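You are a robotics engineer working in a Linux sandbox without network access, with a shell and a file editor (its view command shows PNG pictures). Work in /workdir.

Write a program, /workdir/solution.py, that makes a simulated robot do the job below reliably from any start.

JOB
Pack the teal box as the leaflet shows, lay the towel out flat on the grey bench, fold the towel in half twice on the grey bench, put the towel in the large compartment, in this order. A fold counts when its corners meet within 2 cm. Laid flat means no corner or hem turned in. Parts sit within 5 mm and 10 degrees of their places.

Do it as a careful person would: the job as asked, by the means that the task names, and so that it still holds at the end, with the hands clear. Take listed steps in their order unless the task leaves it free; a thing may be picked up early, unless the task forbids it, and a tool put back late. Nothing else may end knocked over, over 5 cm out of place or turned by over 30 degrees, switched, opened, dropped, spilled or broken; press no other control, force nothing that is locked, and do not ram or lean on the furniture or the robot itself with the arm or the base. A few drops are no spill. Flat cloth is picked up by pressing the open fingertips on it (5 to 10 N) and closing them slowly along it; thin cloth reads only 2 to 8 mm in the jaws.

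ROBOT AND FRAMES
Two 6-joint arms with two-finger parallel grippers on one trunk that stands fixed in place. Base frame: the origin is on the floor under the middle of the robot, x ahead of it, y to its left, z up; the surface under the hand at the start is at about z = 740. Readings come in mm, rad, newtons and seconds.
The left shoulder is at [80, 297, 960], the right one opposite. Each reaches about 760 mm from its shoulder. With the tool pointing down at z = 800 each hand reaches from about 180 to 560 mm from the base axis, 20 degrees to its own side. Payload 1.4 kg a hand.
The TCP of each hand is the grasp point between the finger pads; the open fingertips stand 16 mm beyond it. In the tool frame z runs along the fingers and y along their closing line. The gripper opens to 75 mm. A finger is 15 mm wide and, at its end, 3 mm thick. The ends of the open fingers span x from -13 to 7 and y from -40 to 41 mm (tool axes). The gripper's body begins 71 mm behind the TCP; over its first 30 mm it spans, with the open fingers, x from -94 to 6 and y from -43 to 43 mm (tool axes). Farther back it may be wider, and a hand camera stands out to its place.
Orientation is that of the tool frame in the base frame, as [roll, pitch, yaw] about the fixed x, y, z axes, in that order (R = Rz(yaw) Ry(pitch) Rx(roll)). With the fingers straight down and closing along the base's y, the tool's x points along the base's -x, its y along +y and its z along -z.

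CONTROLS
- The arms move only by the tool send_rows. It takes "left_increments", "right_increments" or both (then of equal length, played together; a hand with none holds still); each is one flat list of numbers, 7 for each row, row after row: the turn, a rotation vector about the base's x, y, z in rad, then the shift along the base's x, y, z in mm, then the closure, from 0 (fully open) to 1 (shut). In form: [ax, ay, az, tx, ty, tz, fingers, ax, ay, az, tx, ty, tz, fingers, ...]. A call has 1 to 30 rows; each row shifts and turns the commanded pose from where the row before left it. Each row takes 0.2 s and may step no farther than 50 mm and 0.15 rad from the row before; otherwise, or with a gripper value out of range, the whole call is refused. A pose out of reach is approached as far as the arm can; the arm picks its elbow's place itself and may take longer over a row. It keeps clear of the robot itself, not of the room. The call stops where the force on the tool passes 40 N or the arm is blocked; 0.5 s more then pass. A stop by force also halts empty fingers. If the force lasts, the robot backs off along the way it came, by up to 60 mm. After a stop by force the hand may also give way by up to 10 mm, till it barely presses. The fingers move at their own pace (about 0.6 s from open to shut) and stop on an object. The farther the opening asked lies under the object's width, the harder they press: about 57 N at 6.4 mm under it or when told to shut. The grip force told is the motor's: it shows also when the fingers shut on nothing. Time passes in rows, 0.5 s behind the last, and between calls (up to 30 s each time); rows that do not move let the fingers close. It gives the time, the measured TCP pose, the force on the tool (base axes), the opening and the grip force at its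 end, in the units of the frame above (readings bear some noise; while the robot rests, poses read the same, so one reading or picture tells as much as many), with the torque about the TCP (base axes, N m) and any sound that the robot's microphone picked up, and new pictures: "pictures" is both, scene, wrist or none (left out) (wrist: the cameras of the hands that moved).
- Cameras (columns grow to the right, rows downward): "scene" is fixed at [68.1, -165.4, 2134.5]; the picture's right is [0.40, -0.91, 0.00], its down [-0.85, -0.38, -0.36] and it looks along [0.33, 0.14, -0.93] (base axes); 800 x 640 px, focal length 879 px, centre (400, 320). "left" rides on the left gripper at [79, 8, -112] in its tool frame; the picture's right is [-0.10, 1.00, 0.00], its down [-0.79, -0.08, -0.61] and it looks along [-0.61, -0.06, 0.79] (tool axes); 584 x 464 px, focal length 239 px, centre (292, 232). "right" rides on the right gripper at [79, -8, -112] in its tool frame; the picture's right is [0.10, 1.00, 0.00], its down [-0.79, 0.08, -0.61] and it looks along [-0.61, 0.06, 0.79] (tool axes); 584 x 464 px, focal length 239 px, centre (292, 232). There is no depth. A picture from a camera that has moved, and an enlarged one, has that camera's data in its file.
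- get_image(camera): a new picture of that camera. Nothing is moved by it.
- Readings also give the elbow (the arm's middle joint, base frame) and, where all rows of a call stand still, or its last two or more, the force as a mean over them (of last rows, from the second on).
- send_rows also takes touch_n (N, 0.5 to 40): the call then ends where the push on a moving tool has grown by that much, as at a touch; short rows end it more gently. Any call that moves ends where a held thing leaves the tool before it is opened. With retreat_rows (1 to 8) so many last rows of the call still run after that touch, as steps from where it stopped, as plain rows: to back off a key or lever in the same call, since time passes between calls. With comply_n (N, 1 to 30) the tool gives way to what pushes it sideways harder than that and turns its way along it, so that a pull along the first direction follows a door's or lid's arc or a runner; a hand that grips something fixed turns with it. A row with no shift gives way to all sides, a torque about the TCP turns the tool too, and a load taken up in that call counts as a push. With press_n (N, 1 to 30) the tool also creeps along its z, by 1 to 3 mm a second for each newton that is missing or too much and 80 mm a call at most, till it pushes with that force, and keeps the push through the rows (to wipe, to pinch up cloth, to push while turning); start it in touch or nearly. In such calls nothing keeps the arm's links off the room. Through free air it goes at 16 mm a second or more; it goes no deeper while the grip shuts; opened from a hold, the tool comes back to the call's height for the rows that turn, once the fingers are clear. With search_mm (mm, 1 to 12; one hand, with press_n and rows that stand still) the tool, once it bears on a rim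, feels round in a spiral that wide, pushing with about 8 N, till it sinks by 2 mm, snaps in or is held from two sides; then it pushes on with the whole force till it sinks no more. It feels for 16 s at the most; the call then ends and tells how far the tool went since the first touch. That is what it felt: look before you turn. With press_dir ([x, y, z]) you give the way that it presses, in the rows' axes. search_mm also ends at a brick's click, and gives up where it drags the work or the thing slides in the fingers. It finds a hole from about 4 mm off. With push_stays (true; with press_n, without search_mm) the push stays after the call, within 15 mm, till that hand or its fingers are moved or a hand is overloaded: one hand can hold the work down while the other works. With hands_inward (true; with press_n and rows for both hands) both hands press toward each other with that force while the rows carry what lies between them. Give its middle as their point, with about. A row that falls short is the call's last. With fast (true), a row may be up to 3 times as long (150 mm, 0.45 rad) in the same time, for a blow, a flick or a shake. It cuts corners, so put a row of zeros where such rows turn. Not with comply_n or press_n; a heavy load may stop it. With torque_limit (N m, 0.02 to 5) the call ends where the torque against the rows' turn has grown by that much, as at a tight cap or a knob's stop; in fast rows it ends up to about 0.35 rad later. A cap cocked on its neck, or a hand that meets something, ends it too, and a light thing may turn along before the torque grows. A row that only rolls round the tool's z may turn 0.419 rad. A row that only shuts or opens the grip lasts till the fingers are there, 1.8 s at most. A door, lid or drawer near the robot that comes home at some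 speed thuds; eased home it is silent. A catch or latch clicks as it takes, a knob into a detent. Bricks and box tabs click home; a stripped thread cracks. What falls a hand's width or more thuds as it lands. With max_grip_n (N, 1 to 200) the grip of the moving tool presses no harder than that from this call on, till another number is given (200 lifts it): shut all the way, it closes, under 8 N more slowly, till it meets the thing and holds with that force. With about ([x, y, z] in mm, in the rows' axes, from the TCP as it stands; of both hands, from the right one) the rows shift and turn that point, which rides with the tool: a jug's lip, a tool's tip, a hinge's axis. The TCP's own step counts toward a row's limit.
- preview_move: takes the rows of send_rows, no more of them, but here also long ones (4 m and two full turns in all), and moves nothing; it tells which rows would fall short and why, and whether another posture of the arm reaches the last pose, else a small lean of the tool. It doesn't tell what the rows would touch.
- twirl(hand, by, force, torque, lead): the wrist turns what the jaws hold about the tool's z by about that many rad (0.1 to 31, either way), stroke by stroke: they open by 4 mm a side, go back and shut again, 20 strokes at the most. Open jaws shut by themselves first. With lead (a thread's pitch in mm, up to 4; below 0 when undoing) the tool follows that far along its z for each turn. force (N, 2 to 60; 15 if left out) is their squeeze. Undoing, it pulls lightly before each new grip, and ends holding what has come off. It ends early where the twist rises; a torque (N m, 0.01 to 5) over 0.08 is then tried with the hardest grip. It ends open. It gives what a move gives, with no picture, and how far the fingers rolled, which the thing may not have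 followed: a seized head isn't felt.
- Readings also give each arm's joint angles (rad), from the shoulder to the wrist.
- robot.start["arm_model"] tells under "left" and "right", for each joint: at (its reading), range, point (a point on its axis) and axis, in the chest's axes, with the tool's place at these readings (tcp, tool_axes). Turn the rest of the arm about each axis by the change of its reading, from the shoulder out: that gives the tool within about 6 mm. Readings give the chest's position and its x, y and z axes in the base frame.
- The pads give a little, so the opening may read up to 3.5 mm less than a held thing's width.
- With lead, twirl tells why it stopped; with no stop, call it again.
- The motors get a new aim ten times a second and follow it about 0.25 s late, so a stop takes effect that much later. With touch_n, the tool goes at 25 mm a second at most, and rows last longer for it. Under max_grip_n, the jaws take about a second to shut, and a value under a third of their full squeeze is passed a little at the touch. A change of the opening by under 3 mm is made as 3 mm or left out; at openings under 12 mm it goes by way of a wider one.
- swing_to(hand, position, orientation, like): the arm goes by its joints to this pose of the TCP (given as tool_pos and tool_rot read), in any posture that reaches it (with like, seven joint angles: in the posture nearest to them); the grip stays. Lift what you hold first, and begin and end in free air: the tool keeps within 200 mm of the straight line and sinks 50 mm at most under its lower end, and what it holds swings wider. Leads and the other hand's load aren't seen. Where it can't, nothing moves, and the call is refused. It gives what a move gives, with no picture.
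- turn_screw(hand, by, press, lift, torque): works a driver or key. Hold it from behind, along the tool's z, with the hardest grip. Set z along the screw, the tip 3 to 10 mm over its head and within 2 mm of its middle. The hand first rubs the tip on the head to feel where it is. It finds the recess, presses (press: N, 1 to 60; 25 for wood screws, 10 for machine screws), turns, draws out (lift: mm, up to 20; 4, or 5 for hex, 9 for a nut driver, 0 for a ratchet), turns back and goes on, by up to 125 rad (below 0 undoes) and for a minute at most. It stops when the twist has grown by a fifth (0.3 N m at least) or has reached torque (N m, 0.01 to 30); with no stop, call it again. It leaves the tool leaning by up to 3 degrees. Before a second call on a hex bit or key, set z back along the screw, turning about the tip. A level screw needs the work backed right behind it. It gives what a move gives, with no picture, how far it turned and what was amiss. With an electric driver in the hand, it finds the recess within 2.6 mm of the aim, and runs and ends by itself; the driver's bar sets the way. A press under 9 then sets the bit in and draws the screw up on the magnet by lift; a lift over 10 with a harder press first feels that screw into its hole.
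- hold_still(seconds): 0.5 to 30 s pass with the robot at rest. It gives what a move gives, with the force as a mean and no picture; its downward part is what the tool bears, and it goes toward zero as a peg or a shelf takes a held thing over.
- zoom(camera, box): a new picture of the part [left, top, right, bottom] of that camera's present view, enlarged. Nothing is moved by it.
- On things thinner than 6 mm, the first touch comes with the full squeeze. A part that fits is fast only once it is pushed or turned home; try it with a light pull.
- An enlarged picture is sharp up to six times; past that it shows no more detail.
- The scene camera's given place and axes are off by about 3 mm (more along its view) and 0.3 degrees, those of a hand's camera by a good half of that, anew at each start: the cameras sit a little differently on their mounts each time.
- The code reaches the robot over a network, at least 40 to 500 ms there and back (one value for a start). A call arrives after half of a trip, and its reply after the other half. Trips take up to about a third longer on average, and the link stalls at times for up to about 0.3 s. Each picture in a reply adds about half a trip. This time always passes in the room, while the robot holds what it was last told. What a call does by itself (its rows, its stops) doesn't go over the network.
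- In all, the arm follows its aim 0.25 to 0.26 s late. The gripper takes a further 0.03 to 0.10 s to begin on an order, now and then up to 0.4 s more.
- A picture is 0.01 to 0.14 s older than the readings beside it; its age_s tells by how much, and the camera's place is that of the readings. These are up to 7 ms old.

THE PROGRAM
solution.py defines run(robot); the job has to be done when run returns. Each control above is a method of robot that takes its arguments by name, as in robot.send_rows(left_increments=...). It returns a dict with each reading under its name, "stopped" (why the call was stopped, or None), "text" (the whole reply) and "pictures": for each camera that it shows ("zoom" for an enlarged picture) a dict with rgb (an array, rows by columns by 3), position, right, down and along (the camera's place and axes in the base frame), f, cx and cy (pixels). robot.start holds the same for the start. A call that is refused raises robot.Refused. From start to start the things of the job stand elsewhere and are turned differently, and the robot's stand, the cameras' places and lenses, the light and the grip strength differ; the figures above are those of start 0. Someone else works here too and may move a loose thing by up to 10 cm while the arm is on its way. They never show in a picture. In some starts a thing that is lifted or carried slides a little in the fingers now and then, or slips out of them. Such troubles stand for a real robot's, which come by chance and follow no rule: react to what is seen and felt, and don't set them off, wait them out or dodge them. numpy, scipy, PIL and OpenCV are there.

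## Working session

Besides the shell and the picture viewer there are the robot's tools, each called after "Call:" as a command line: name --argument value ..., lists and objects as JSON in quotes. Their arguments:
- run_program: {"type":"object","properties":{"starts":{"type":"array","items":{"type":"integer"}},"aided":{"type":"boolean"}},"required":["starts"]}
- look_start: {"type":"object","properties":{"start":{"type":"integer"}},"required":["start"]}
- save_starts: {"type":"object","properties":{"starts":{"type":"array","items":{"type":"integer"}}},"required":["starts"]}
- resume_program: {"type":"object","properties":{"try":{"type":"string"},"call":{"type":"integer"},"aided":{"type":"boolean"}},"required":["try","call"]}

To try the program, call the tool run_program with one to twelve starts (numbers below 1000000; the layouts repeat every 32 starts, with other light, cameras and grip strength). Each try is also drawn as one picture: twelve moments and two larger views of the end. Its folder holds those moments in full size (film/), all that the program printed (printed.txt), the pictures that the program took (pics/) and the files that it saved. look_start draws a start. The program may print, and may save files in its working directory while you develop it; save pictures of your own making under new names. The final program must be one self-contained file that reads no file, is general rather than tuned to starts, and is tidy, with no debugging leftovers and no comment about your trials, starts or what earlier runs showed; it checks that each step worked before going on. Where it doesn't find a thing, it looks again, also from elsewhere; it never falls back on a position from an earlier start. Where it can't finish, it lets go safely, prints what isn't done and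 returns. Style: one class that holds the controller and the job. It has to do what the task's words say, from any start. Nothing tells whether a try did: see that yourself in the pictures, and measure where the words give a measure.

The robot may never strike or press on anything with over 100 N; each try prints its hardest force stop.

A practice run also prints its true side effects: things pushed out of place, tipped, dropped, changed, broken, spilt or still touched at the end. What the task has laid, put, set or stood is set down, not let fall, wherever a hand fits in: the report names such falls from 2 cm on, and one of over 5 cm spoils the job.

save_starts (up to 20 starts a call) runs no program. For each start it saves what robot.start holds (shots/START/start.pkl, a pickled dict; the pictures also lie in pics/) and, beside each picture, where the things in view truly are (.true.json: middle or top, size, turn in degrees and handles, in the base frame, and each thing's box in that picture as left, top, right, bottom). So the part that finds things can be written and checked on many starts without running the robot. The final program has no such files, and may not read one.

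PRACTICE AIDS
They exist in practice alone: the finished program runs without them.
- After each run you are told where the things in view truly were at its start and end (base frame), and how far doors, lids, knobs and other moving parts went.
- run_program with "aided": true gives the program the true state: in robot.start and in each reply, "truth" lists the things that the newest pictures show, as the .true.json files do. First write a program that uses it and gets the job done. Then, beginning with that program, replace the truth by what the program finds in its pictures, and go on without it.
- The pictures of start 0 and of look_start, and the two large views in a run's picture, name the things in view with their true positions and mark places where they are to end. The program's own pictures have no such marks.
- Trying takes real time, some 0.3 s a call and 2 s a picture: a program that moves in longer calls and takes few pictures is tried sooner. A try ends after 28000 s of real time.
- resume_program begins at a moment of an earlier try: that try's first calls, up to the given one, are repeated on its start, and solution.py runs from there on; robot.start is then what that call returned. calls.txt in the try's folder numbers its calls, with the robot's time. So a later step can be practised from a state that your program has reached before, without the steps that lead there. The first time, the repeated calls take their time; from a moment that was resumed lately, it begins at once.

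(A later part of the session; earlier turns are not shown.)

```bash
cd /workdir && cat src/a_head.py && diff /tmp/src_051/h_towel.py src/h_towel.py | head -300
```

```text
"""Pack the bath gift box, then lay out, fold and stow the towel.

Lengths are in mm and angles in rad. A pose is a 4 x 4 matrix in the base frame, as the scene
camera sees it. The arms' readings are corrected with what the hand cameras see of the box.
"""
import collections
import contextlib
import itertools
from types import SimpleNamespace as Record

import cv2
import numpy as np

P = {}  #dbg
DEG = np.pi / 180
UP = np.array([0.0, 0.0, 1.0])
HANDS, SIDES = ('left', 'right'), {'left': 1, 'right': -1}
BENCH = 740.0

# The robot.
OPEN, GRIP_FORCE = 75.0, {'inlay': 22.0, 'bottle': 35.0, 'soap': 35.0}
FRICTION_LAG = np.array([0.3, 1.25, 0.9, 0.85, 0.85, 0.75]) * DEG
JOINT_GIVE = np.array([0.4, 0.07, 0.04, 0.04, 0.2, 0.15])
GIVE_RANGE = np.array([0.35, 3.0, 3.0, 3.0, 0.9, 0.9]) * DEG
STEADY = np.array([0.05, 0.06, 0.07, 0.1, 0.12, 0.2]) * DEG
PLATE_FRONT, PLATE_SIDE, PLATE_BOTTOM, PLATE_TOP = 157.0, 432.0, 795.0, 856.0
FINGER_OUTLINE = [(7, 16, 3), (-7, 16, 3), (7, 4, 5), (-13, 4, 5), (7, -10, 8), (-21, -10, 8),
                  (7, -25, 11), (-31, -25, 11), (7, -40, 14), (-45, -40, 14), (7, -55, 18),
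                  (-66, -55, 18)]
HOVER, TRAVEL_HEIGHT, SPARE, HIGH_REACH = 70.0, 885.0, 14.0, 670.0
TIP = np.array([0.0, 0.0, 16.0])
# How far off the joint readings, the arm's base and the hand camera's mount may be.
ARM_DOUBT = np.r_[np.array([0.7, 0.7, 1.0, 3.0, 3.0, 3.0]) * DEG, 8, 8, 6, 1.7, 1.7, 1.7]

# The map of the bench.
MAP_CORNER, MAP_CELL, MAP_SHAPE = np.array([60.0, -750.0]), 2.5, (320, 600)

# The gift set. In the box's and the inlay's frame x points to the far wall and y to the left.
BOX_SIZE, WALL, FLOOR = (302.0, 206.0, 36.0), 3.0, 4.0
DIVIDER_X, SMALL_X, LARGE_X = 53.5, 101.5, -48.0
SIZES = {'inlay': (90.0, 197.0, 20.0), 'bottle': (26.0, 26.0, 64.0), 'soap': (24.0, 42.0, 44.0)}
BAND = 4.5
HOLE_SIZES = {'bottle': (29.0, 29.0), 'soap': (27.0, 45.0)}
LEAFLET = {
    'red': ('bottle', 21.5, -70.5),
    'green': ('bottle', 21.5, -23.5),
    'blue': ('bottle', 21.5, 23.5),
    'orange': ('bottle', 21.5, 70.5),
    'cream': ('soap', -21.5, -63.0),
    'pink': ('soap', -21.5, 0.0),
    'purple': ('soap', -21.5, 63.0),
}
# Colours as log(red / green), log(blue / green), once the picture is white-balanced.
COLOURS = {
    'red': (0.68, 0.08), 'green': (-0.46, -0.24), 'blue': (-0.24, 0.47), 'orange': (0.58, -0.5),
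    'cream': (0.065, -0.16), 'pink': (0.4, 0.15), 'purple': (0.41, 0.68), 'gold': (0.17, -0.7),
    'teal': (-0.8, 0.05), 'towel': (0.49, 0.21),
}

# The towel: its side, one layer's thickness, what it reads in the jaws, the push to pinch it.
TOWEL, LAYER, THINNEST, TWO_LAYERS, PINCH_FORCE = 300.0, 6.0, 1.5, 6.8, 7.0
# Laying it down by a hem: the share of the way gone, and the hem's height.
LAYING = [(0.0, 320), (0.02, 295), (0.1, 262), (0.2, 228), (0.4, 165), (0.63, 95), (0.8, 45),
          (0.9, 22), (1.0, 11)]
DRAWING = [(0, 185), (20, 155), (70, 132), (115, 108), (170, 62), (215, 22)]
# Flat, folded once and twice: least and most size, and how far a corner may be from square.
FOLDED_SIZES = [((291, 291), (312, 312), 13), ((138, 288), (165, 316), 18),
                ((135, 135), (172, 172), 24)]
320a321,361
>     def middle_seen(self, arm, guess, across):
>         """The point halfway between the towel's two ends in this direction, next to the guess."""
>         corner = np.round(guess) - 200
>         view = self.hand_view(arm, arm.gains)
>         points = np.argwhere(towel_mask(view, corner, (400, 400), LAYER * (1 + self.folds))) + corner - guess
>         offsets = points[np.abs(points @ left_of(across)) < 30] @ across
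>         ends = np.percentile(offsets, (0.3, 99.7)) if len(offsets) else (0, 0)
>         self.note('material', arm.hand, np.array(ends))  #dbg
>         self.csnap(arm)  #dbg
>         if abs(np.ptp(ends) - TOWEL) > 25:
>             raise Setback('the towel is not where it was')
>         return guess + np.mean(ends) * across
> 
>     def take_halfway(self, spots, across, opening):
>         """Pinch the towel at spots halfway between its ends, closing across the fold to be."""
>         tools = {}
>         for hand, spot in spots.items():
>             arm = self.arms[hand]
>             arm.opening = opening
>             yaw = lined_up(left_of(across), heading(spot - arm.base[:2]))
>             tools[hand] = self.hand_pose(arm, (*spot, BENCH + 3), yaw, 0, 0, 15)
>         self.travel({hand: shifted(tool, UP * 75) for hand, tool in tools.items()})
>         seen = {}  #dbg
>         for hand, spot in spots.items():
>             seen[hand] = self.middle_seen(self.arms[hand], spot, across)
>             tools[hand] = shifted(tools[hand], np.r_[seen[hand] - spot, 0])
>         touches = self.pinch(tools, LAYER * (1 + self.folds) + 2)
>         self.note('material', *[np.r_[(t - seen[h]) @ across, (self.tip(self.arms[h])[:2] - seen[h]) @ across] for t, h in zip(touches, spots)])  #dbg
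> 
>     def lay_folded(self, hands, start, way):
>         """Lift the towel by its fold until both halves hang free, then draw it down this way."""
>         tools = {hand: self.tool(self.arms[hand]) for hand in hands}
>         here = np.mean([self.tip(self.arms[hand])[:2] for hand in hands], 0)
>         places = [(*here, 60), (*here, 185), *((*(start + ahead * way), z) for ahead, z in P.get('lay', DRAWING))]
>         ways = {hand: [self.hand_pose(self.arms[hand], self.tip(self.arms[hand]) * (1, 1, 0) + (
>             x - here[0], y - here[1], BENCH + z), heading(-tool[:, 0]), 0, 0, 15) for x, y, z in places] for hand, tool in tools.items()}
>         self.carry({h: w[:2] for h, w in ways.items()}, 10); self.sketch(tag='hang'); ways = {h: w[2:] for h, w in ways.items()}  #dbg
>         self.carry(ways, 10)
>         for h in hands: self.csnap(self.arms[h])  #dbg
>         self.release(hands, 44.0)
> 
322,339c363,367
<         """Lay the far half down away from the robot, and bring the held hem back over it."""
<         area = self.work_area()
<         span = self.take_hem(max(sides_of(shape), key=lambda side: side.inward[0]))
<         x, y = max(area.near - 60, PLATE_FRONT + 55), area.fold
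<         self.lift_hem(span, y, x)
<         places = [(x + ahead, BENCH + z) for ahead, z in (
<             (10, 305), (60, 272), (125, 232), (215, 175), (300, 90), (235, 95), (180, 74))]
<         self.carry(self.hem_way(span, y, places), 15)
<         corners = [self.corner_seen(self.arms[hand], np.array([x + 110, y + sign * TOWEL / 2]),
<                                     [(-1, 0), (0, sign)]) for hand, sign in SIDES.items()]
<         middle, along = np.mean(corners, 0) - (0, 2), unit(corners[0] - corners[1])
<         inward = -left_of(along)
<         if abs(np.linalg.norm(corners[0] - corners[1]) - TOWEL) > 25:
<             raise Setback('the lower half of the towel does not lie flat')
<         self.carry({hand: [self.hand_pose(self.arms[hand], (*(
<             middle + sign * along * (span / 2 - 5) + ahead * inward), BENCH + z), heading(inward))
<             for ahead, z in ((45, 52), (8, 38), (4, 20))] for hand, sign in SIDES.items()}, 6)
<         self.release(HANDS, 30.0)
---
>         area, side = self.work_area(), max(sides_of(shape), key=lambda side: side.inward[0])
>         middle, along = shape.corners.mean(0), left_of(side.inward)
>         self.take_halfway({hand: middle + sign * (side.length / 2 - P.get('in1', 25)) * along
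>                            for hand, sign in SIDES.items()}, side.inward, P.get('op1', 46.0))
>         self.lay_folded(HANDS, np.array([area.near + 10, area.fold]), side.inward)
351c379
<         spot = corner + (side.length / 2 - 3) * along + (opening / 2 - 12) * side.inward
---
>         spot = corner + (side.length / 2 - 3 + P.get('da%d' % layers, 0)) * along + (opening / 2 - 12 + P.get('dd%d' % layers, 0)) * side.inward
371,390c399,402
<         """Turn the left end of the folded towel over onto its right end."""
<         arm = self.arms['right']
<         ends = sorted(sides_of(shape), key=lambda side: side.length)[:2]
<         left, right = sorted(ends, key=lambda side: side.inward[1])
<         inward, along = left.inward, left_of(left.inward)
<         aside, depth = self.take_edge(arm, left, 2, 48.0)
<         self.note('material', aside, depth)  #dbg
<         start, corner = self.tip(arm)[:2], min(right.ends, key=lambda end: end[0])
<         offset = (aside + 6) * along - (depth - 3) * inward
< 
<         def arc(places):
<             return {arm.hand: [self.hand_pose(arm, (*(start + share * (corner + offset - start)), BENCH + z),
<                                               heading(along), 0, lean * DEG, 12) for share, z, lean in places]}
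< 
<         self.carry(arc([(0.07, 32, 0), (0.3, 75, 7), (0.5, 90, 15), (0.78, 75, 22)]), 12)
<         corner = self.corner_seen(arm, corner, [-along, inward], 2 * LAYER)
<         self.carry(arc([(0.92, 55, 25), (1, 38, 25)]), 8)
<         self.release([arm.hand], 40.0)
<         outer = self.corner_seen(arm, corner, [-along, inward], 2 * LAYER) - corner
<         self.note('OUTER', outer @ along, outer @ inward)  #dbg
---
>         side = max(sides_of(shape), key=lambda side: side.inward[0])
>         middle, across = shape.corners.mean(0) + P.get('in2', -10) * side.inward, left_of(side.inward)
>         self.take_halfway({'right': middle}, across, P.get('op2', 56.0))
>         self.lay_folded(['right'], middle - 130 * across, across)
410a423,425
> 
>     def hdump(self, arm, corner, along, inward, tag):  #dbg
>         import pickle; view = self.hand_view(arm, arm.gains); pickle.dump((view, corner, along, inward, self.tip(arm), next((t['own_corners'] for t in self.truth or [] if t['name'] == 'towel'), None)), open(f"hd_{self.reply['t']:.0f}{tag}.pkl", 'wb'))  #dbg
```

```bash
cd /workdir && cat src/d_cloth.py src/f_see.py
```

```text
# ---------------------------------------------------------------- the towel's shape

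def left_of(direction):
    return np.array([-direction[1], direction[0]])


def towel_mask(view, corner, size, thickness):
    """The largest patch of towel on a map with 1 mm cells, less what its thickness adds."""
    like = likeness(view, 'towel')
    seen = np.minimum(*[top_view(view, like, corner, size, 1.0, BENCH + z) for z in (1, thickness)])
    seen = cv2.morphologyEx(np.uint8(seen > 0.4), cv2.MORPH_CLOSE, np.ones((5, 5)))
    count, labels, stats, _ = cv2.connectedComponentsWithStats(seen)
    return labels == (1 + stats[1:, 4].argmax() if count > 1 else -1)


def bare_bench(view, corner, size):
    """The cells of such a map that a hand camera sees to be well clear of the towel."""
    bare = np.float32((likeness(view, 'towel') < 0.2) & (view.image.mean(2) > 60))
    for frame, centre, half in view.riders:
        pixels = project(view, transform(view.pose @ frame, block_corners(centre, half)))
        cv2.fillConvexPoly(bare, cv2.convexHull(np.int32(pixels)), 0)
    return top_view(view, cv2.erode(bare, np.ones((9, 9))), corner, size, 1.0, BENCH + 3) > 0.5


def towel_shape(view, corner, size, above=None):
    """What a picture shows of the towel: its points, its outline and the rectangle around it."""
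    possible = True if above is None else ~bare_bench(above, corner, size)
    mask = towel_mask(view, corner, size, LAYER) & possible
    if mask.sum() < 0.08 * TOWEL ** 2 or mask.sum() > mask[2:-2, 2:-2].sum():
        return None
    slab = mask & towel_mask(view, corner, size, min(LAYER * TOWEL ** 2 / mask.sum(), 4 * LAYER))
    points = np.argwhere(mask) + corner
    outline = max(cv2.findContours(np.uint8(mask), cv2.RETR_EXTERNAL, cv2.CHAIN_APPROX_NONE)[0],
                  key=len)[:, 0, ::-1] + corner
    spans = np.linalg.norm(outline[::3, None] - outline[::3], axis=2)
    ends = outline[::3][list(np.unravel_index(spans.argmax(), spans.shape))]
    corners = cv2.boxPoints(cv2.minAreaRect(np.float32(np.argwhere(slab) + corner))).astype(float)
    return Record(points=points, outline=outline, centre=points.mean(0), ends=ends, corners=corners,
                  share=slab.sum() / TOWEL ** 2, span=spans.max(),
                  size=np.sort(np.linalg.norm(corners[:2] - corners[1:3], axis=1)))


def side_between(shape, a, b):
    """A side of the towel: its left and right end, and by how much the cloth misses them."""
    across, ends = left_of(unit(b - a)), np.array([a, b] if a[1] > b[1] else [b, a])
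    misses = [np.linalg.norm(shape.outline - end, axis=1).min() for end in ends]
    return Record(ends=ends, length=np.linalg.norm(b - a), miss=max(misses),
                  inward=across * np.sign(across @ (shape.centre - a)))


def sides_of(shape):
    """The sides of the rectangle around the towel."""
    return [side_between(shape, shape.corners[i - 1], shape.corners[i]) for i in range(4)]


def is_folded(shape, times):
    """Whether the towel lies neatly, folded so many times."""
    least, most, miss = FOLDED_SIZES[times]
    return (np.all((least <= shape.size) & (shape.size <= most))
            and max(side.miss for side in sides_of(shape)) < miss
            and shape.share * TOWEL ** 2 > 0.86 * shape.size.prod())


def tip_at(shape, point):
    """The tip of cloth next to a point, and the direction that leads into it."""
    point = shape.outline[np.linalg.norm(shape.outline - point, axis=1).argmin()]
    near = shape.points[np.linalg.norm(shape.points - point, axis=1) < 45]
    return Record(point=point, inward=unit(near.mean(0) - point))


def apex_of(shape):
    """The outline's farthest point from the line between its ends, and how far that is."""
    heights = np.abs((shape.outline - shape.ends[0]) @ left_of(unit(shape.ends[1] - shape.ends[0])))
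    return shape.outline[heights.argmax()], heights.max()

    # ------------------------------------------------------------ seeing

    def scene_view(self, points=None):
        """A picture of the scene camera, enlarged so that it just holds the points."""
        if points is None:
            view = self.scene = make_view(self.robot.get_image(camera='scene')['pictures']['scene'])
        else:
            pixels, whole = project(self.scene, points), self.scene.size
            size = whole * np.clip(((pixels.max(0) - pixels.min(0)) / whole).max(), 1 / 6, 1)
            low = np.clip((pixels.max(0) + pixels.min(0) - size) / 2, 0, whole - size)
            reply = self.robot.zoom(camera='scene', box=[round(v) for v in (*low, *(low + size))])
            view = make_view(reply['pictures']['zoom'], self.scene.gains)
            self.truth = reply.get('truth')  #dbg
        view.pose[2, 3] += self.scene_lift
        return view

    def known(self, but=None):
        return [thing for thing in self.things.values() if thing.pose is not None and thing is not but]

    def relocate(self, thing, frame):
        """Note a thing's new pose; what is seated in it goes along."""
        for other in self.known(thing):
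            if other.seated and thing in (self.box, self.inlay):
                other.pose = frame @ np.linalg.inv(thing.pose) @ other.pose
        thing.pose = frame

    def support(self, x, y):
        """The level that a part rests on at this place, or None off the bench."""
        local = transform(np.linalg.inv(self.box.pose), (x, y, BENCH))
        if local[1] > BOX_SIZE[1] / 2 + 60 or not PLATE_FRONT - 30 < x < self.box.pose[0, 3] + 430:
            return None
        if (np.abs(local[:2]) > np.array(BOX_SIZE[:2]) / 2).any():
            return BENCH
        return BENCH + FLOOR + SIZES['inlay'][2] * (self.inlay.seated and local[0] > DIVIDER_X)

    def track(self, view, thing, frame, doubt, tries=1):
        """Fit a thing near the given pose; returns the share of its edges found, and its pose."""
        blocks = [block for other in self.known(thing) for block in solid_blocks(other)]
        reach = np.clip(8 * view.focal / np.linalg.norm(frame[:3, 3] - view.pose[:3, 3]), 5, 14)
        fit = register(view, [new_thing(thing.name, thing.kind, frame)], [doubt], blocks=blocks,
                       reach=reach, tries=tries)
        self.note('track', thing.name, fit.counts[0], fit.shares[0], fit.poses[0][:3, 3], gap(fit.poses[0], frame)[3:])  #dbg
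        return fit.shares[0] * (fit.counts[0] >= 25), fit.poses[0]

    def sightings(self, view, thing):
        """Fits of a thing in a picture: where it was, then where it may have got to."""
        if thing.pose is not None:
            yield self.track(view, thing, thing.pose, spread(0.01, 2, 2, 0.01))
        if thing.kind == 'box':
            score, frame = detect_box(view)
        elif thing.kind == 'inlay':
            score, frame = max((detect_inlay(view, BENCH + lift) for lift in (0, BOX_SIZE[2])),
                               key=lambda match: match[0])
        else:
            score, frame = detect_part(view, thing, self.support)
        self.note('find', thing.name, float(score))  #dbg
        if score > (0.4 if thing.kind == 'inlay' else 0.1):
            yield self.track(view, thing, frame, spread(0.01, 5, 4, 0.01), 3)
            if thing is not self.box:
                share, frame = self.track(view, thing, frame, spread(15, 8, 6, 10), 25)
                yield share - 0.15, frame

    def find(self, view, thing):
        """Look for a thing in a picture, and note its pose if it is there."""
        best, found = 0.4 if thing.kind in ('box', 'inlay') else 0.55, None
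        for share, frame in self.sightings(view, thing):
            if share > best:
                best, found = share + 0.05, frame
            if best > 0.85:
                break
        if found is not None and thing.pose is None:
            thing.pose = found
        elif found is not None:
            self.relocate(thing, found)
        return found is not None

    def confirm(self, view, thing):
        """Whether the picture shows a thing in its place."""
        if thing is self.box or not (thing is self.inlay or self.inlay.seated):
            return False
        share, frame = self.track(view, thing, self.goal(thing), spread(0.01, 1, 1, 0.01))
        if share > (0.5 if thing.seated else 0.8):
            thing.pose, thing.seated = frame, True
        return share > (0.5 if thing.seated else 0.8)

    def find_box(self):
        """Find the box, and by its size in the picture how high the scene camera truly is."""
        if not self.look_around(lambda view: self.find(view, self.box)):
            raise Setback('the teal box is not in sight')
        view = self.scene_view(transform(self.box.pose, block_corners((0, 0, 20), (200, 150, 30))))
        share, frame = self.track(view, self.box, self.box.pose, spread(0.01, 1, 6, 6), 4)
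        if share > 0.7:
            self.scene_lift += BENCH - frame[2, 3]
            self.box.pose = shifted(frame, UP * (BENCH - frame[2, 3]))
            self.scene_view()
        self.site = self.box.pose[:2, 3]

    def survey(self):
        """With the arms aside, find where everything is now."""
        self.park()
        if self.box.pose is None:
            self.find_box()
        area = block_corners((65, -200, 30), (255, 320, 30))
        view = self.scene_view(transform(self.box.pose, area))
        lost = []
        for thing in self.things.values():
            if not self.confirm(view, thing) and not self.find(view, thing):
                lost += [] if thing.seated else [thing]
            elif thing.seated:
                thing.seated = self.is_seated(thing)
        if lost:
            whole = self.scene_view()
            lost = [thing for thing in lost if not self.find(whole, thing)]
        if self.box in lost:
            raise Setback('the teal box is not in sight')
        for thing in lost:
            thing.pose = None
        self.cloth = cloth_map(view, 'towel', self.known())
        self.ground |= footprint(np.vstack([
            transform(frame, block_corners(centre, half)) for thing in self.known()
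            for frame, centre, half in solid_blocks(thing)]))

    def camera(self, arm, errors):
        return self.modelled_tool(arm, errors) @ pose(errors[9:]) @ arm.mount

    def hand_view(self, arm, gains=None):
        reply = self.robot.get_image(camera=arm.hand)
        view = make_view(reply['pictures'][arm.hand], gains)
        self.truth = reply.get('truth')  #dbg
        view.pose = self.tool(arm) @ pose(arm.errors[9:]) @ arm.mount
        ride(view, hand_blocks(self.tool(arm), arm.width))
        return view

    def look(self, arm, loose=None, learn=False, tries=1):
        """Correct the tool's pose by what its camera sees, and the poses of the loose things.

        Returns the picture and, for each thing in it, the share of its edges that was found.
        """
        view, loose = self.hand_view(arm), loose or {}
        if arm.held:
            self.see_hold(arm, view)
        view.pose = self.camera(arm, arm.errors)
        slopes = jacobian(lambda errors: self.camera(arm, errors), arm.errors)
        doubt = slopes @ arm.doubt @ slopes.T + spread(0.3, 0.3, 1.0, 0.8)
        things = self.known(arm.held and arm.held.thing)
        spreads = [loose.get(thing.name, spread(0.01, 0.15, 0.4, 0.01) if thing.kind in ('box', 'inlay')
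                             else spread(0.3, 1.5, 0.7, 0.5)) for thing in things]
        for tries in (tries, tries + 8):
            fit = register(view, things, spreads, doubt, reach=8 if tries == 1 else 14, tries=tries)
            if (fit.shares > 0.45)[fit.counts >= 25].all():
                break
        shares = {thing.name: share for thing, share, count in zip(things, fit.shares, fit.counts)
                  if count >= 25}
        self.note('look', arm.hand, fit.step / np.r_[DEG, DEG, DEG, 1, 1, 1], {t.name: (int(c), round(float(s), 2)) for t, s, c in zip(things, fit.shares, fit.counts) if c})  #dbg
        if fit.shares @ fit.counts < max(0.4 * fit.counts.sum(), 50):
            return view, {}
        view.pose = nudged(view.pose, fit.step)
        if learn:
            gain = arm.doubt @ slopes.T @ np.linalg.inv(doubt)
            arm.errors = arm.errors + gain @ fit.step
            arm.doubt = arm.doubt - gain @ (doubt - fit.covariance) @ gain.T
        tool = view.pose @ np.linalg.inv(pose(arm.errors[9:]) @ arm.mount)
        arm.residual = np.linalg.inv(self.modelled_tool(arm, arm.errors)) @ tool
        for thing, frame in zip(things, fit.poses):
            if thing.name in loose and shares.get(thing.name, 0) > 0.3:
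                self.relocate(thing, frame)
        if arm.held:
            arm.held.thing.pose = tool @ arm.held.pose
        self.overlay(view, self.known())  #dbg
        return view, shares

    def overlay(self, view, things):  #dbg
        import os, pickle; os.makedirs('ov', exist_ok=True)  #dbg
        name = f"ov/{self.reply['t']:06.1f}"  #dbg
        T = {t['name'].split()[0]: t for t in self.truth or [] if t['name'].endswith(('bottle', 'soap', 'inlay'))}  #dbg
        for a in self.arms.values():  #dbg
            if a.held and a.held.thing.name in T and 'foam' in T and self.inlay.seated:  #dbg
                h = a.held.thing; self.note('TRUE', h.name, h.pose[:3, 3] - self.inlay.pose[:3, 3] - np.subtract(T[h.name]['centre'], T['foam']['centre']), T[h.name]['centre'][2], T[h.name]['tilt'], np.degrees(np.arccos(abs(h.pose[2, 2]))))  #dbg
        im = cv2.resize(np.uint8(np.clip(view.image[:, :, ::-1] * 1.15, 0, 255)), None, fx=2, fy=2)  #dbg
        for t in things:  #dbg
            blocks = [b for o in things if o is not t for b in solid_blocks(o)] + [(view.pose @ f, c, h) for f, c, h in view.riders[:7]]  #dbg
            for p, d, c in outlines(t, view):  #dbg
                for u in project(view, p[~hidden(p, view.pose[:3, 3], blocks)]):  #dbg
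                    if np.abs(u).max() < 2000: cv2.circle(im, tuple(np.int32(u * 32 + 8)), 12, (0, 255, 255), -1, shift=4)  #dbg
        cv2.imwrite(name + '.jpg', im)  #dbg

    @staticmethod
    def holds(arm):
        return arm.held is not None and abs(arm.width - arm.held.width) < 6

    def see_hold(self, arm, view):
        """Measure how the held thing sits in the fingers; it may have slid."""
        held, tool = arm.held, self.tool(arm)
        if not self.holds(arm):
            raise Setback(f'the {held.thing.name} slipped out of the fingers')
        thing = new_thing(held.thing.name, held.thing.kind, tool @ held.expected)
        blocks = [block for other in self.known(held.thing) for block in solid_blocks(other)]
        fit = register(view, [thing], [held.doubt], blocks=blocks)
        self.note('hold', fit.counts[0], fit.shares[0], gap(fit.poses[0], thing.pose) / np.r_[DEG, DEG, DEG, 1, 1, 1], arm.width)  #dbg
        if fit.shares[0] < 0.6:
            swivel = np.r_[tool[:3, 1], np.cross(tool[:3, 1], thing.pose[:3, 3] - tool[:3, 3])]
            loose = held.doubt + np.outer(swivel, swivel) * (9 * DEG) ** 2 + spread(0, 0, 0, 7)
            slid = register(view, [thing], [loose], blocks=blocks, tries=14)
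            self.note('slid?', slid.counts[0], slid.shares[0], gap(slid.poses[0], thing.pose) / np.r_[DEG, DEG, DEG, 1, 1, 1], slid.score, fit.score)  #dbg
            if slid.shares[0] > max(fit.shares[0] + 0.25, 0.55) and slid.score > fit.score + 15:
                fit, held.expected = slid, np.linalg.inv(tool) @ slid.poses[0]
        if fit.shares[0] > 0.4:
            held.pose = np.linalg.inv(tool) @ fit.poses[0]
        thing.pose = tool @ held.pose
        ride(view, [(frame, centre, np.add(half, 1.5)) for frame, centre, half in solid_blocks(thing)])

    def lookouts(self, arm, spots):
        """Tool poses, in reach and above everything, from which the camera sees one of the spots."""
        found, far = [], 450 if self.box.pose is None else self.box.pose[0, 3] + 150
        for spot, turn, tilt in itertools.product(spots, range(-60, 61, 30), (-10, 10, 30, 45)):
            yaw = heading(spot - arm.base) + turn * DEG
            sight = tool_pose((0, 0, 0), yaw, (tilt + 20) * DEG)[:3, 2]
            tool = tool_pose(spot, yaw, tilt * DEG)
            tool = shifted(tool, -270 * sight - tool[:3, :3] @ arm.mount[:3, 3])
            tool[2, 3] = max(tool[2, 3], TRAVEL_HEIGHT + 10)
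            if PLATE_FRONT + 100 < tool[0, 3] < far and slack(arm, joints_for(arm, tool)) > 8 * DEG:
                found.append(tool)
        return found

    def calibrate(self, arm, pictures=5):
        """Learn how far the arm's readings are off, from the poses where that is least known."""
        def doubt_at(tool):
            posed = Record(**{**vars(arm), 'q': joints_for(arm, tool), 'command': joints_for(arm, tool)})
            slopes = jacobian(lambda errors: self.camera(posed, errors), arm.errors)
            return np.diag(slopes @ arm.doubt @ slopes.T) @ np.repeat([150 ** 2, 1], 3)

        def in_sight(tool):
            view = Record(pose=tool @ arm.mount, focal=1.0, centre=np.zeros(2))
            slopes = project(view, marks)
            return np.sum((np.abs(slopes[:, 0]) < 1.1) & (-0.9 < slopes[:, 1]) & (slopes[:, 1] < -0.15)
                          & (np.linalg.norm(marks - view.pose[:3, 3], axis=1) < 450))

        marks = [thing.pose[:3, 3] for thing in self.known() if thing is not self.box]
        marks = np.vstack([marks, transform(self.box.pose, along_outline(
            rectangle(0, 0, *BOX_SIZE), 100)[0])])
        tools = sorted(self.lookouts(arm, marks), key=in_sight, reverse=True)
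        tools = [tool for tool in tools if in_sight(tool) >= 0.4 * in_sight(tools[0])]
        learned = 0
        for _ in range(min(pictures + 4, len(tools))):
            choice = np.argmax([doubt_at(tool) for tool in tools]) if learned else 0
            with contextlib.suppress(Setback):
                self.travel({arm.hand: tools.pop(choice)})
            learned += bool(self.look(arm, learn=True, tries=(16, 4, 2, 1)[min(learned, 3)])[1])
            self.note('errors', arm.errors / np.r_[[DEG] * 6, [1] * 6], np.sqrt(np.diag(arm.doubt)) / np.r_[[DEG] * 6, [1] * 6])  #dbg
            if learned == pictures:
                break
        if not learned:
            raise Setback(f'the {arm.hand} hand camera does not find the box')
        arm.calibrated = True

    def look_around(self, sought):
        """What sought finds in a whole picture of the scene or, failing that, of a hand camera."""
        found = sought(self.scene_view())
        for hand, x, y in itertools.product(HANDS, (300, 500), (-100, 100, 300)):
            if found:
                break
            arm = self.arms[hand]
            tools = self.lookouts(arm, [np.array([x, y * SIDES[hand], BENCH])])
            if tools:
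                self.park([other for other in HANDS if other != hand])
                with contextlib.suppress(Setback):
                    self.travel({hand: max(tools, key=lambda tool: slack(arm, joints_for(arm, tool)))})
                found = sought(self.hand_view(arm, arm.gains))
        self.park()
        return found
```

```bash
cd /workdir && grep -n "def \|^class " src/b_geom.py src/c_vis.py src/d_plan.py src/e_ctl.py src/g_pack.py | cut -c1-150; sed -n '/^def towel_mask/,$p' src/c_vis.py; cat dev/ly.py dev/fe.py
```

```text
src/b_geom.py:5:def unit(v):
src/b_geom.py:9:def rotation(vector):
src/b_geom.py:13:def rotation_vector(matrix):
src/b_geom.py:21:def pose(position=(0, 0, 0), turn=None):
src/b_geom.py:29:def level_pose(x, y, z, yaw=0.0):
src/b_geom.py:33:def tool_pose(position, yaw, tilt=0.0):
src/b_geom.py:38:def heading(vector):
src/b_geom.py:42:def wrap(angle):
src/b_geom.py:46:def lined_up(direction, yaw):
src/b_geom.py:51:def transform(frame, points):
src/b_geom.py:55:def shifted(frame, shift):
src/b_geom.py:59:def nudged(frame, step):
src/b_geom.py:64:def gap(target, frame):
src/b_geom.py:69:def line(start, end, step=30.0, turn=0.1):
src/b_geom.py:76:def rectangle(x, y, length, width, z):
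src/b_geom.py:81:def ring(radius, z, count=24):
src/b_geom.py:86:def block_corners(centre, half):
src/b_geom.py:90:def along_outline(corners, spacing, closed=True):
src/b_geom.py:101:def jacobian(function, x, step=1e-4):
src/b_geom.py:109:def measure_arm(model, chest):
src/b_geom.py:126:def forward(arm, q):
src/b_geom.py:141:def inverse(arm, tools):
src/b_geom.py:163:def joints_for(arm, tools):
src/b_geom.py:170:def give(lead):
src/b_geom.py:175:def within_limits(arm, q):
src/b_geom.py:179:def slack(arm, q):
src/b_geom.py:185:def tip_line(arm, start, end, count):
src/b_geom.py:192:def plate_block():
src/b_geom.py:198:def hand_points(opening):
src/b_geom.py:209:def hand_blocks(tool, opening):
src/b_geom.py:219:def new_thing(name, kind, frame=None):
src/b_geom.py:223:def body_points(kind):
src/b_geom.py:232:def cap_points():
src/b_geom.py:236:def solid_blocks(thing):
src/b_geom.py:252:def hidden(points, eye, blocks):
src/b_geom.py:264:def outlines(thing, view):
src/b_geom.py:266:    def silhouette(corners):
src/b_geom.py:271:    def lines(polygons, spacing):
src/c_vis.py:5:def white_balance(rgb):
src/c_vis.py:17:def make_view(picture, gains=None):
src/c_vis.py:26:def ride(view, blocks):
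src/c_vis.py:31:def project(view, points):
src/c_vis.py:36:def cast(view, pixels, z):
src/c_vis.py:43:def sample(image, pixels, border=cv2.BORDER_REPLICATE):
src/c_vis.py:48:def top_view(view, image, corner, shape, cell, z):
src/c_vis.py:55:def tints(image):
src/c_vis.py:60:def likeness(view, colour):
src/c_vis.py:78:def contrast(view, colour):
src/c_vis.py:91:def find_steps(image, pixels, normals, reach):
src/c_vis.py:104:def edge_errors(view, thing, blocks, reach):
src/c_vis.py:133:def spread(tilt, yaw, shift, height):
src/c_vis.py:143:def register(view, things, spreads, camera_spread=EXACT, blocks=(), reach=10, tries=1):
src/c_vis.py:198:def match_outline(top, corner, cell, draw, yaws):
src/c_vis.py:210:def paint(layers, frame, cell):
src/c_vis.py:220:def detect_box(view):
src/c_vis.py:230:def detect_inlay(view, level):
src/c_vis.py:243:def resting_poses(kind):
src/c_vis.py:255:def part_pattern(view, kind, frame, radius):
src/c_vis.py:257:    def fill(points, value):
src/c_vis.py:278:def detect_part(view, thing, support):
src/c_vis.py:311:def cloth_map(view, colour, things):
src/d_plan.py:5:def grasps(kind):
src/d_plan.py:26:def symmetries(kind):
src/d_plan.py:34:def map_cells(points):
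src/d_plan.py:38:def heights_at(heights, points):
src/d_plan.py:43:def grown(heights, margin):
src/d_plan.py:48:def footprint(points):
src/d_plan.py:54:def height_map(things, cloth, but=None, slope=0):
src/d_plan.py:69:def lift_of(tools):
src/d_plan.py:75:def grasp_costs(arm, states, kind, options, maps, spare):
src/d_plan.py:102:def cheapest_route(costs, extras, goal):
src/d_plan.py:118:def resting_place(held):
src/e_ctl.py:3:class Setback(Exception):
src/e_ctl.py:7:class GiftPacker:
src/e_ctl.py:8:    def __init__(self, robot):
src/e_ctl.py:33:    def read(self, reply):
src/e_ctl.py:42:    def modelled_tool(arm, errors):
src/e_ctl.py:46:    def tool(self, arm):
src/e_ctl.py:50:    def anchor(self, arm):
src/e_ctl.py:60:    def commands(arm, path):
src/e_ctl.py:75:    def rows(self, commands, rest=0):
src/e_ctl.py:92:    def play(self, commands, rest, options):
src/e_ctl.py:109:    def drive(self, commands, rest=0, **options):
src/e_ctl.py:132:    def move(self, paths, rest=1, **options):
src/e_ctl.py:137:    def set_fingers(self, openings, rest=0, **options):
src/e_ctl.py:142:    def glide(self, arm, target, step=12.0):
src/e_ctl.py:145:    def approach(self, arm, target, tolerance, point=(0, 0, 0), back=12 * UP, tries=4):
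src/e_ctl.py:163:    def route(self, arm, target, start=None):
src/e_ctl.py:177:    def travel(self, targets):
src/e_ctl.py:188:    def park(self, hands=HANDS):
src/e_ctl.py:202:    def feasible(self, arm, path):
src/e_ctl.py:211:    def note(self, *words):  #dbg
src/g_pack.py:4:    def goal(self, thing):
src/g_pack.py:10:    def is_seated(self, thing):
src/g_pack.py:21:    def relays(self, thing, heights, upright):
src/g_pack.py:42:    def plan(self, thing, barred):
src/g_pack.py:74:    def plan_in_reach(self, thing):
src/g_pack.py:88:    def pick(self, thing, move):
src/g_pack.py:117:    def carry_to(self, arm, frame, step=5.0):
src/g_pack.py:122:    def feel_in(self, arm):
src/g_pack.py:129:    def insert(self, arm, thing, turn):
src/g_pack.py:134:        def at(height, shift=0.0, lean=0.0):
src/g_pack.py:173:    def set_down(self, arm, frame):
src/g_pack.py:181:    def let_go(self, arm):
src/g_pack.py:193:    def put_back(self, arm):
src/g_pack.py:203:    def advance(self, thing):
src/g_pack.py:219:    def pack(self):
import sys,glob,pickle; sys.path.insert(0,'/workdir/dev')
from main import *
ims=[]
for f in sorted(sum((glob.glob('/workdir/runs/'+a+'*/ly_*.pkl') for a in sys.argv[1:]),[])):
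    view,near,along,inward,folds,T=pickle.load(open(f,'rb'))
    z=BENCH+20+4*(folds==3)
    u,v=np.meshgrid(np.arange(100,-30,-.4),np.arange(60,-30,-.4),indexing='ij')
    P=np.dstack([near+u[...,None]*along+v[...,None]*inward,np.full(u.shape,z)])
    im=np.uint8(np.clip(sample(view.image,project(view,P))[:,:,::-1]*1.5,0,255)).copy()
    T=np.array(T); E=np.linalg.norm(T[:,None,:2]-T[:,:2],axis=2).max()
    cv2.putText(im,f[14:].replace('_start','s').replace('/ly','')[:-4],(2,14),0,.45,(0,255,255),1); cv2.putText(im,'E%d'%E,(2,34),0,.6,(0,255,255),2)
    ims.append(im)
while len(ims)%8: ims.append(ims[0]*0)
cv2.imwrite('/workdir/dev/t.jpg',np.vstack([np.hstack(ims[i:i+8]) for i in range(0,len(ims),8)]))
"""fe.py runglob...: signed fold errors (symmetric folds)"""
import glob,re,sys,numpy as np
np.set_printoptions(linewidth=200)
for d in sorted(sum((glob.glob('/workdir/runs/'+a+'*') for a in sys.argv[1:]),[])):
    L=open(d+'/log.txt').read().split('\n'); idx=[i for i,l in enumerate(L) if ' SHAPE ' in l]; order=None
    C=lambda k: np.array(eval(re.search(r'\[\[.*\]\]',L[k+1])[0]))
    for a,b in zip(idx,idx[1:]):
        st=[l.split()[2] for l in L[a:b] if ' STEP ' in l]
        if not st or st[0]=='None' or 'TOWEL' not in L[a+1]: continue
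        sb=[l[-30:] for l in L[a:b] if 'SETBACK' in l]; c0,c=C(a),C(b); f=lambda v:'(%d,%d)'%tuple(v[:2])
        w=[re.findall(r'\[(.*?)\]',l) for l in L[a:b] if ' carried ' in l]; w=[x.split()[-1] for x in w[0]] if w else ''
        mat=[' '.join(l.split()[2:]) for l in L[a:b] if ' material ' in l]
        hang=[np.array(eval(re.search(r'\[\[.*\]\]',l)[0]))[:,2] for l in L[a+2:b] if ' TOWEL ' in l]
        if st[0]=='0':
            near=np.argsort(c0[:,0]); far=near[2:]; near=near[:2]; nl,nr=near[np.argsort(-c0[near,1])]; fl,fr=far[np.argsort(-c0[far,1])]; order=[fl,nl,nr,fr]
            print(d[-11:],L[a].split()[0],'F1 n-f L',f(c[nl]-c[fl]),'R',f(c[nr]-c[fr]),*w,*mat,*sb,'hang',hang[0][order] if hang else '',L[b].split(' ',2)[2][:-4])
        else:
            o=order or np.argsort(c[:,2]); dd=np.linalg.norm(c[:,None,:2]-c[:,:2],axis=2); m=c.mean(0)
            print(' '*11,L[a].split()[0],'F2' if st[0]=='1' else 'ST','E%d'%dd.max(),*[f(c[k]-m) for k in o],c[o,2]-740,*w,*mat,*sb,'hang',hang[0][o] if hang and st[0]=='1' else '',L[b].split(' ',2)[2][:-4])
```

```bash
cd /workdir && python dev/fe.py 049 050 051 | cut -c1-210; python dev/ly.py 051
```

```text
            878 F2 E12 (2,-1) (-2,4) (1,-7) (-1,3) [ 3  7 28 33] 8.4 73.25 34.28 hang  0.24 [145. 156.] D204 [8, 12, 12, 3]
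            916 ST E12 (1,-2) (0,-1) (-3,7) (1,-4) [ 7 12 31 34] 8. 68.6 39.67 hang  0.23 [145. 148.] D206 [7, 4, 1, 7]
            878 F2 E15 (2,0) (-2,6) (0,-9) (0,3) [ 3  7 26 32] 6.3 73.87 34.05 hang  0.24 [145. 156.] D204 [7, 14, 14, 3]
            914 ST E13 (2,-3) (0,4) (-3,5) (1,-6) [ 7 12 31 32] 8. 69.83 40.73 hang  0.22 [144. 148.] D205 [9, 7, 3, 9]
051_start12 1000 F1 n-f L (-13,-5) R (-5,8) 5.9 3.7 hang  0.49 [150. 300.] D329 [4, 8, 8, 4]
            1052 F2 E23 (9,1) (4,-12) (-9,6) (-4,4) [27 26  9  3] 6.5 73.59 32.79 hang  0.24 [148. 160.] D205 [14, 14, 14, 10]
            1086 ST E16 (7,5) (0,-9) (-7,2) (-1,2) [25 26 13  7] 8.1 74.25 46.63 hang  0.24 [151. 153.] D204 [10, 10, 6, 6]
051_start14 1262 F1 n-f L (-7,-7) R (2,-1) 3.5 3.5 hang  0.48 [147. 300.] D330 [5, 5, 5, 5]
            1312 F2 E18 (8,10) (0,-6) (-3,-2) (-5,0) [22 21  8  3] 5.9 74.34 25.95 hang  0.24 [149. 154.] D206 [6, 7, 7, 5]
            1350 ST E17 (4,8) (1,-8) (-2,-1) (-3,2) [25 24 12  7] 7.8 72.11 41.65 hang  0.23 [149. 150.] D205 [7, 4, 5, 7]
051_start15 2951 F1 n-f L (-5,-1) R (6,9) 3.4 2.5 hang  0.47 [146. 300.] D328 [6, 6, 6, 3]
            3003 F2 E23 (3,3) (0,-15) (-4,7) (0,3) [28 14  8  4] 6.8 70.56 35.45 hang  0.24 [147. 160.] D211 [5, 14, 14, 5]
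            3039 ST E23 (2,9) (0,-13) (-5,2) (2,0) [32 18 12  8] 7.8 70.4 41.96 hang  0.24 [151. 154.] D208 [10, 10, 10, 10]
051_start17 1065 F1 n-f L (-10,-14) R (8,3) 3.4 3.4 hang  0.49 [157. 298.] D329 [28, 12, 2, 28]
051_start17 2388 F1 n-f L (-5,-11) R (1,-1) 3.6 4.8 hang  0.49 [149. 300.] D331 [8, 8, 3, 5]
            2458 F2 E12 (1,6) (2,-5) (-1,-1) (-1,1) [24 25  8  3] 6.2 72.34 36.06 hang  0.24 [145. 153.] D208 [4, 4, 5, 5]
            2497 ST E12 (0,7) (0,-4) (0,-3) (0,1) [26 29 12  7] 7.8 67.15 40.68 hang  0.24 [145. 154.] D204 [5, 8, 8, 4]
051_start18 1181 F1 n-f L (-2,-9) R (-11,4) 5.4 3.2 hang  0.48 [148. 299.] D330 [5, 3, 3, 5]
            1239 F2 E15 (-2,5) (3,-8) (-5,3) (5,0) [21 18  4  3] 6.6 72.79 35.58 hang  0.24 [147. 156.] D209 [3, 7, 8, 8]
            1280 ST E14 (2,6) (3,-7) (-6,0) (0,0) [25 22 12  7] 8.4 71.07 42.59 hang  0.24 [151. 154.] D206 [5, 9, 9, 7]
051_start19 916 F1 n-f L (0,-5) R (-3,1) 3.7 3.2 hang  0.48 [148. 300.] D329 [4, 4, 4, 2]
            971 F2 E22 (0,0) (4,-14) (-3,6) (-1,6) [20 15 10  4] 6.9 71.37 35.67 hang  0.24 [147. 159.] D205 [6, 10, 16, 16]
            1005 ST E19 (0,0) (3,-12) (-3,5) (0,6) [24 19 13  7] 8.5 69.33 41.42 hang  0.23 [150. 153.] D206 [9, 10, 10, 4]
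051_start20 1081 F1 n-f L (-2,-19) R (0,6) 3.8 2.4 hang  0.47 [146. 298.] D328 [4, 4, 4, 2]
            1138 F2 E16 (-2,8) (0,-7) (0,-1) (2,0) [29 20 10  3] 6.8 70.08 36.09 hang  0.23 [145. 153.] D205 [9, 12, 12, 5]
            1172 ST E13 (-2,7) (0,-5) (0,-2) (1,0) [31 25 15  7] 8.1 67.39 42.34 hang  0.23 [144. 147.] D207 [4, 4, 2, 3]
051_start22 1222 F1 n-f L (7,-3) R (-6,6) 2.3 2.9 hang  0.48 [149. 300.] D330 [3, 8, 8, 4]
            1276 F2 E20 (-1,2) (7,-9) (-6,5) (0,0) [25  8 11  4] 6.8 71.15 35.28 hang  0.25 [155. 155.] D206 [7, 14, 14, 12]
            1310 ST E21 (1,4) (9,-10) (-7,3) (-4,3) [30 18 16  7] 8.4 73.52 36.74 hang  0.25 [152. 159.] D208 [11, 11, 11, 11]
051_start23 1200 F1 n-f L (-4,-5) R (-8,3) 3.7 5.3 hang  0.48 [147. 297.] D329 [6, 6, 2, 1]
            1260 F2 E21 (1,0) (0,-13) (-4,7) (2,5) [22 12 10  4] 8.4 71.15 32.17 hang  0.24 [148. 158.] D211 [6, 16, 16, 5]
            1299 ST E21 (-1,5) (1,-12) (-4,9) (4,-2) [26 18 14 11] 7.8 70.84 40.43 hang  0.23 [148. 149.] D209 [11, 6, 5, 11]
051_start24 3519 F1 n-f L (3,-5) R (1,3) 3.4 3. hang  0.48 [148. 298.] D330 [3, 3, 3, 1]
            3577 F2 E17 (-6,9) (2,-6) (2,-1) (1,-2) [22 22 10  3] 3.8 77.67 25.73 hang  0.24 [151. 152.] D210 [9, 9, 10, 10]
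            3615 ST E15 (-3,9) (4,-3) (0,-1) (-2,-4) [26 25 15  7] 8.4 71.56 36.86 hang  0.24 [149. 149.] D210 [5, 5, 3, 3]
```

View /workdir/dev/t.jpg

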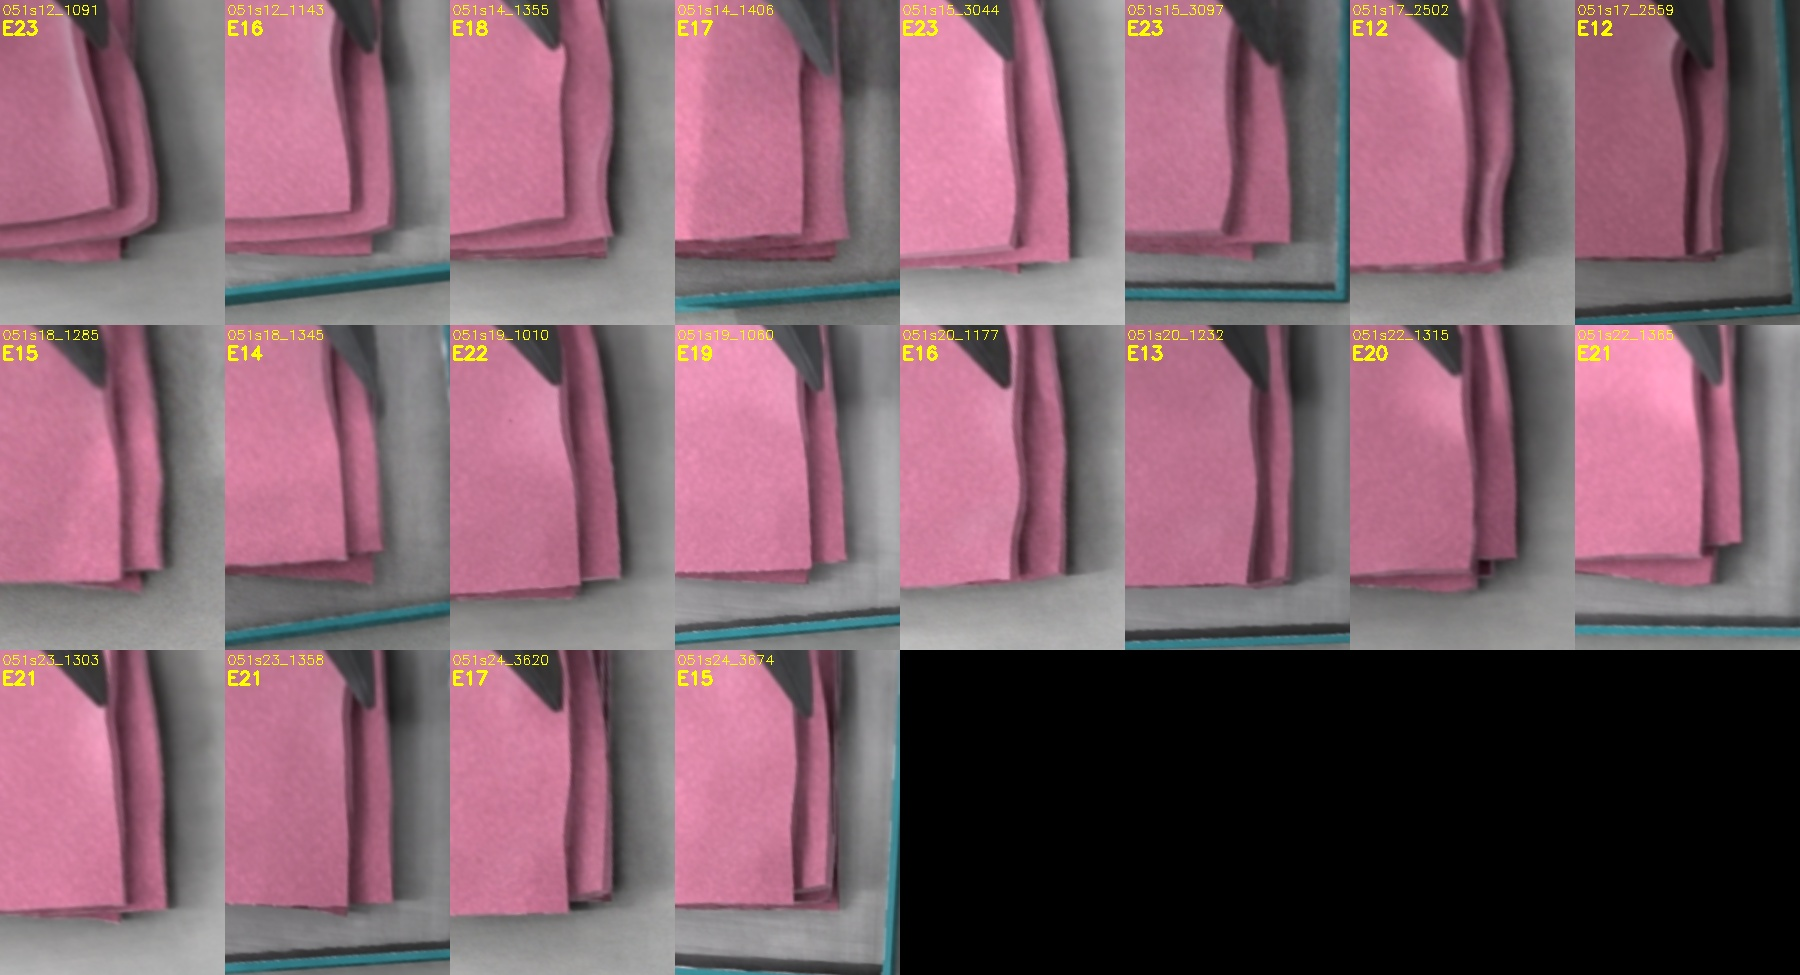

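```bash
cd /workdir && mkdir -p /tmp/src_063 && cp src/*.py /tmp/src_063/ && cp /tmp/src_051/h_towel.py src/h_towel.py && cp /tmp/src_051/a_head.py src/a_head.py && grep -n "^P = \|P.get" src/*.py; sed -n 36,90p src/c_vis.py; cat mk.sh build.sh dev/xr.py; cat dev/ed.py
```

```text
def cast(view, pixels, z):
    """Where the rays through these pixels meet the level z."""
    slopes = (np.asarray(pixels, float) - view.centre) / view.focal
    rays = np.concatenate([slopes, np.ones_like(slopes[..., :1])], -1) @ view.pose[:3, :3].T
    return view.pose[:3, 3] + rays * (z - view.pose[2, 3]) / rays[..., 2:]


def sample(image, pixels, border=cv2.BORDER_REPLICATE):
    pixels = pixels.astype(np.float32)
    return cv2.remap(image, pixels[..., 0], pixels[..., 1], cv2.INTER_LINEAR, borderMode=border)


def top_view(view, image, corner, shape, cell, z):
    """The image as seen from straight above at level z; rows run along x, columns along y."""
    rows, columns = np.indices(shape)
    points = np.stack([corner[0] + rows * cell, corner[1] + columns * cell, np.full(shape, z)], -1)
    return sample(image, project(view, points), cv2.BORDER_CONSTANT)


def tints(image):
    logs = np.log(np.maximum(image, 0) + 4)
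    return logs[..., [0, 2]] - logs[..., [1]]


def likeness(view, colour):
    """From 0 to 1, how well each pixel matches the colour, whatever its shade."""
    if 'tints' not in view.channels:
        view.channels['tints'] = tints(view.image)
    tint = view.channels['tints']
    if colour == 'white':
        light = view.image.mean(2)
        around = np.minimum(cv2.blur(light, (int(view.focal / 15) | 1,) * 2), 115)
        return (np.clip(2 - np.linalg.norm(tint, axis=2) / 0.06, 0, 1)
                * np.clip((light / around - 1) / 0.25, 0, 1))
    wanted = np.array(COLOURS[colour], np.float32)
    depth = np.linalg.norm(wanted)
    share = tint @ wanted / depth ** 2
    off = np.abs(tint @ (wanted[::-1] * np.float32([1, -1]))) / depth
    return (np.clip((share - 0.35) / 0.25, 0, 1) * np.clip((1.7 - share) / 0.3, 0, 1)
            * np.clip(2 - off / (0.025 + 0.08 * depth), 0, 1))


def contrast(view, colour):
    """A linear mix of the picture's channels in which the colour stands out from grey."""
    if colour not in view.channels:
        if colour == 'white':
            mix = np.full(3, 0.17)
        else:
            mix = np.exp(np.insert(COLOURS[colour], 1, 0))
            mix = unit(mix - mix.mean()) * (2.0 if colour == 'cream' else 1.3)
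            mix -= 0.15 * (colour in ('red', 'green', 'blue', 'purple'))
        view.channels[colour] = view.image @ mix.astype(np.float32)
    return view.channels[colour]


#!/bin/bash
/workdir/build.sh
printf 'import sys\nsys.path.insert(0,"/workdir/dev")\nfrom %s import run\n' $1 > /workdir/solution.py; date
#!/bin/bash
cd /workdir/src; cat [a-z]_*.py > /workdir/dev/main.py
"""resume harness: pops a line of /workdir/dev/xr.txt: state, steps, folds, P"""
from main import *
import pickle, os, traceback, glob, main
np.set_printoptions(precision=1, suppress=True, linewidth=200)
def run(robot):
    L=open('/workdir/dev/xr.txt').read().strip().split('\n'); open('/workdir/dev/xr.txt','w').write('\n'.join(L[1:] or L)+'\n')
    cfg={}; exec(L[0],cfg); open('cfg.txt','w').write(L[0]); P.update(cfg.get('P',{}))
    s=GiftPacker.__new__(GiftPacker)
    vars(s).update(scene_lift=0.0,folds=None,last_grip=None,tries=collections.Counter(),misses=0)
    vars(s).update(pickle.load(open(glob.glob('/workdir/runs/'+cfg['state'])[0],'rb'))); s.robot=robot; s.read(robot.start); s.scene_view(); os.makedirs('ov',exist_ok=True)
    if getattr(s,"site",None) is None: s.site=s.box.pose[:2,3]
    for a in s.arms.values():
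        if not getattr(a,'gains',None) is not None: a.gains=s.hand_view(a).gains
    if 'folds' in cfg: s.folds=cfg['folds']
    try:
        if 'pre' in cfg: cfg['pre'](s)
        s.do_towel(cfg['steps'])
    except Setback: s.see_towel()
    except Exception as e: print(repr(e),traceback.extract_tb(e.__traceback__)[-1]); s.note(traceback.format_exc())
def sub(f,a,b):
    s=open('/workdir/src/'+f).read(); assert a in s,(f,a); open('/workdir/src/'+f,'w').write(s.replace(a,b))
def between(f,a,b,new):
    s=open('/workdir/src/'+f).read(); i=s.index(a); j=s.index(b,i) if b else len(s); open('/workdir/src/'+f,'w').write(s[:i]+new+s[j:])
```

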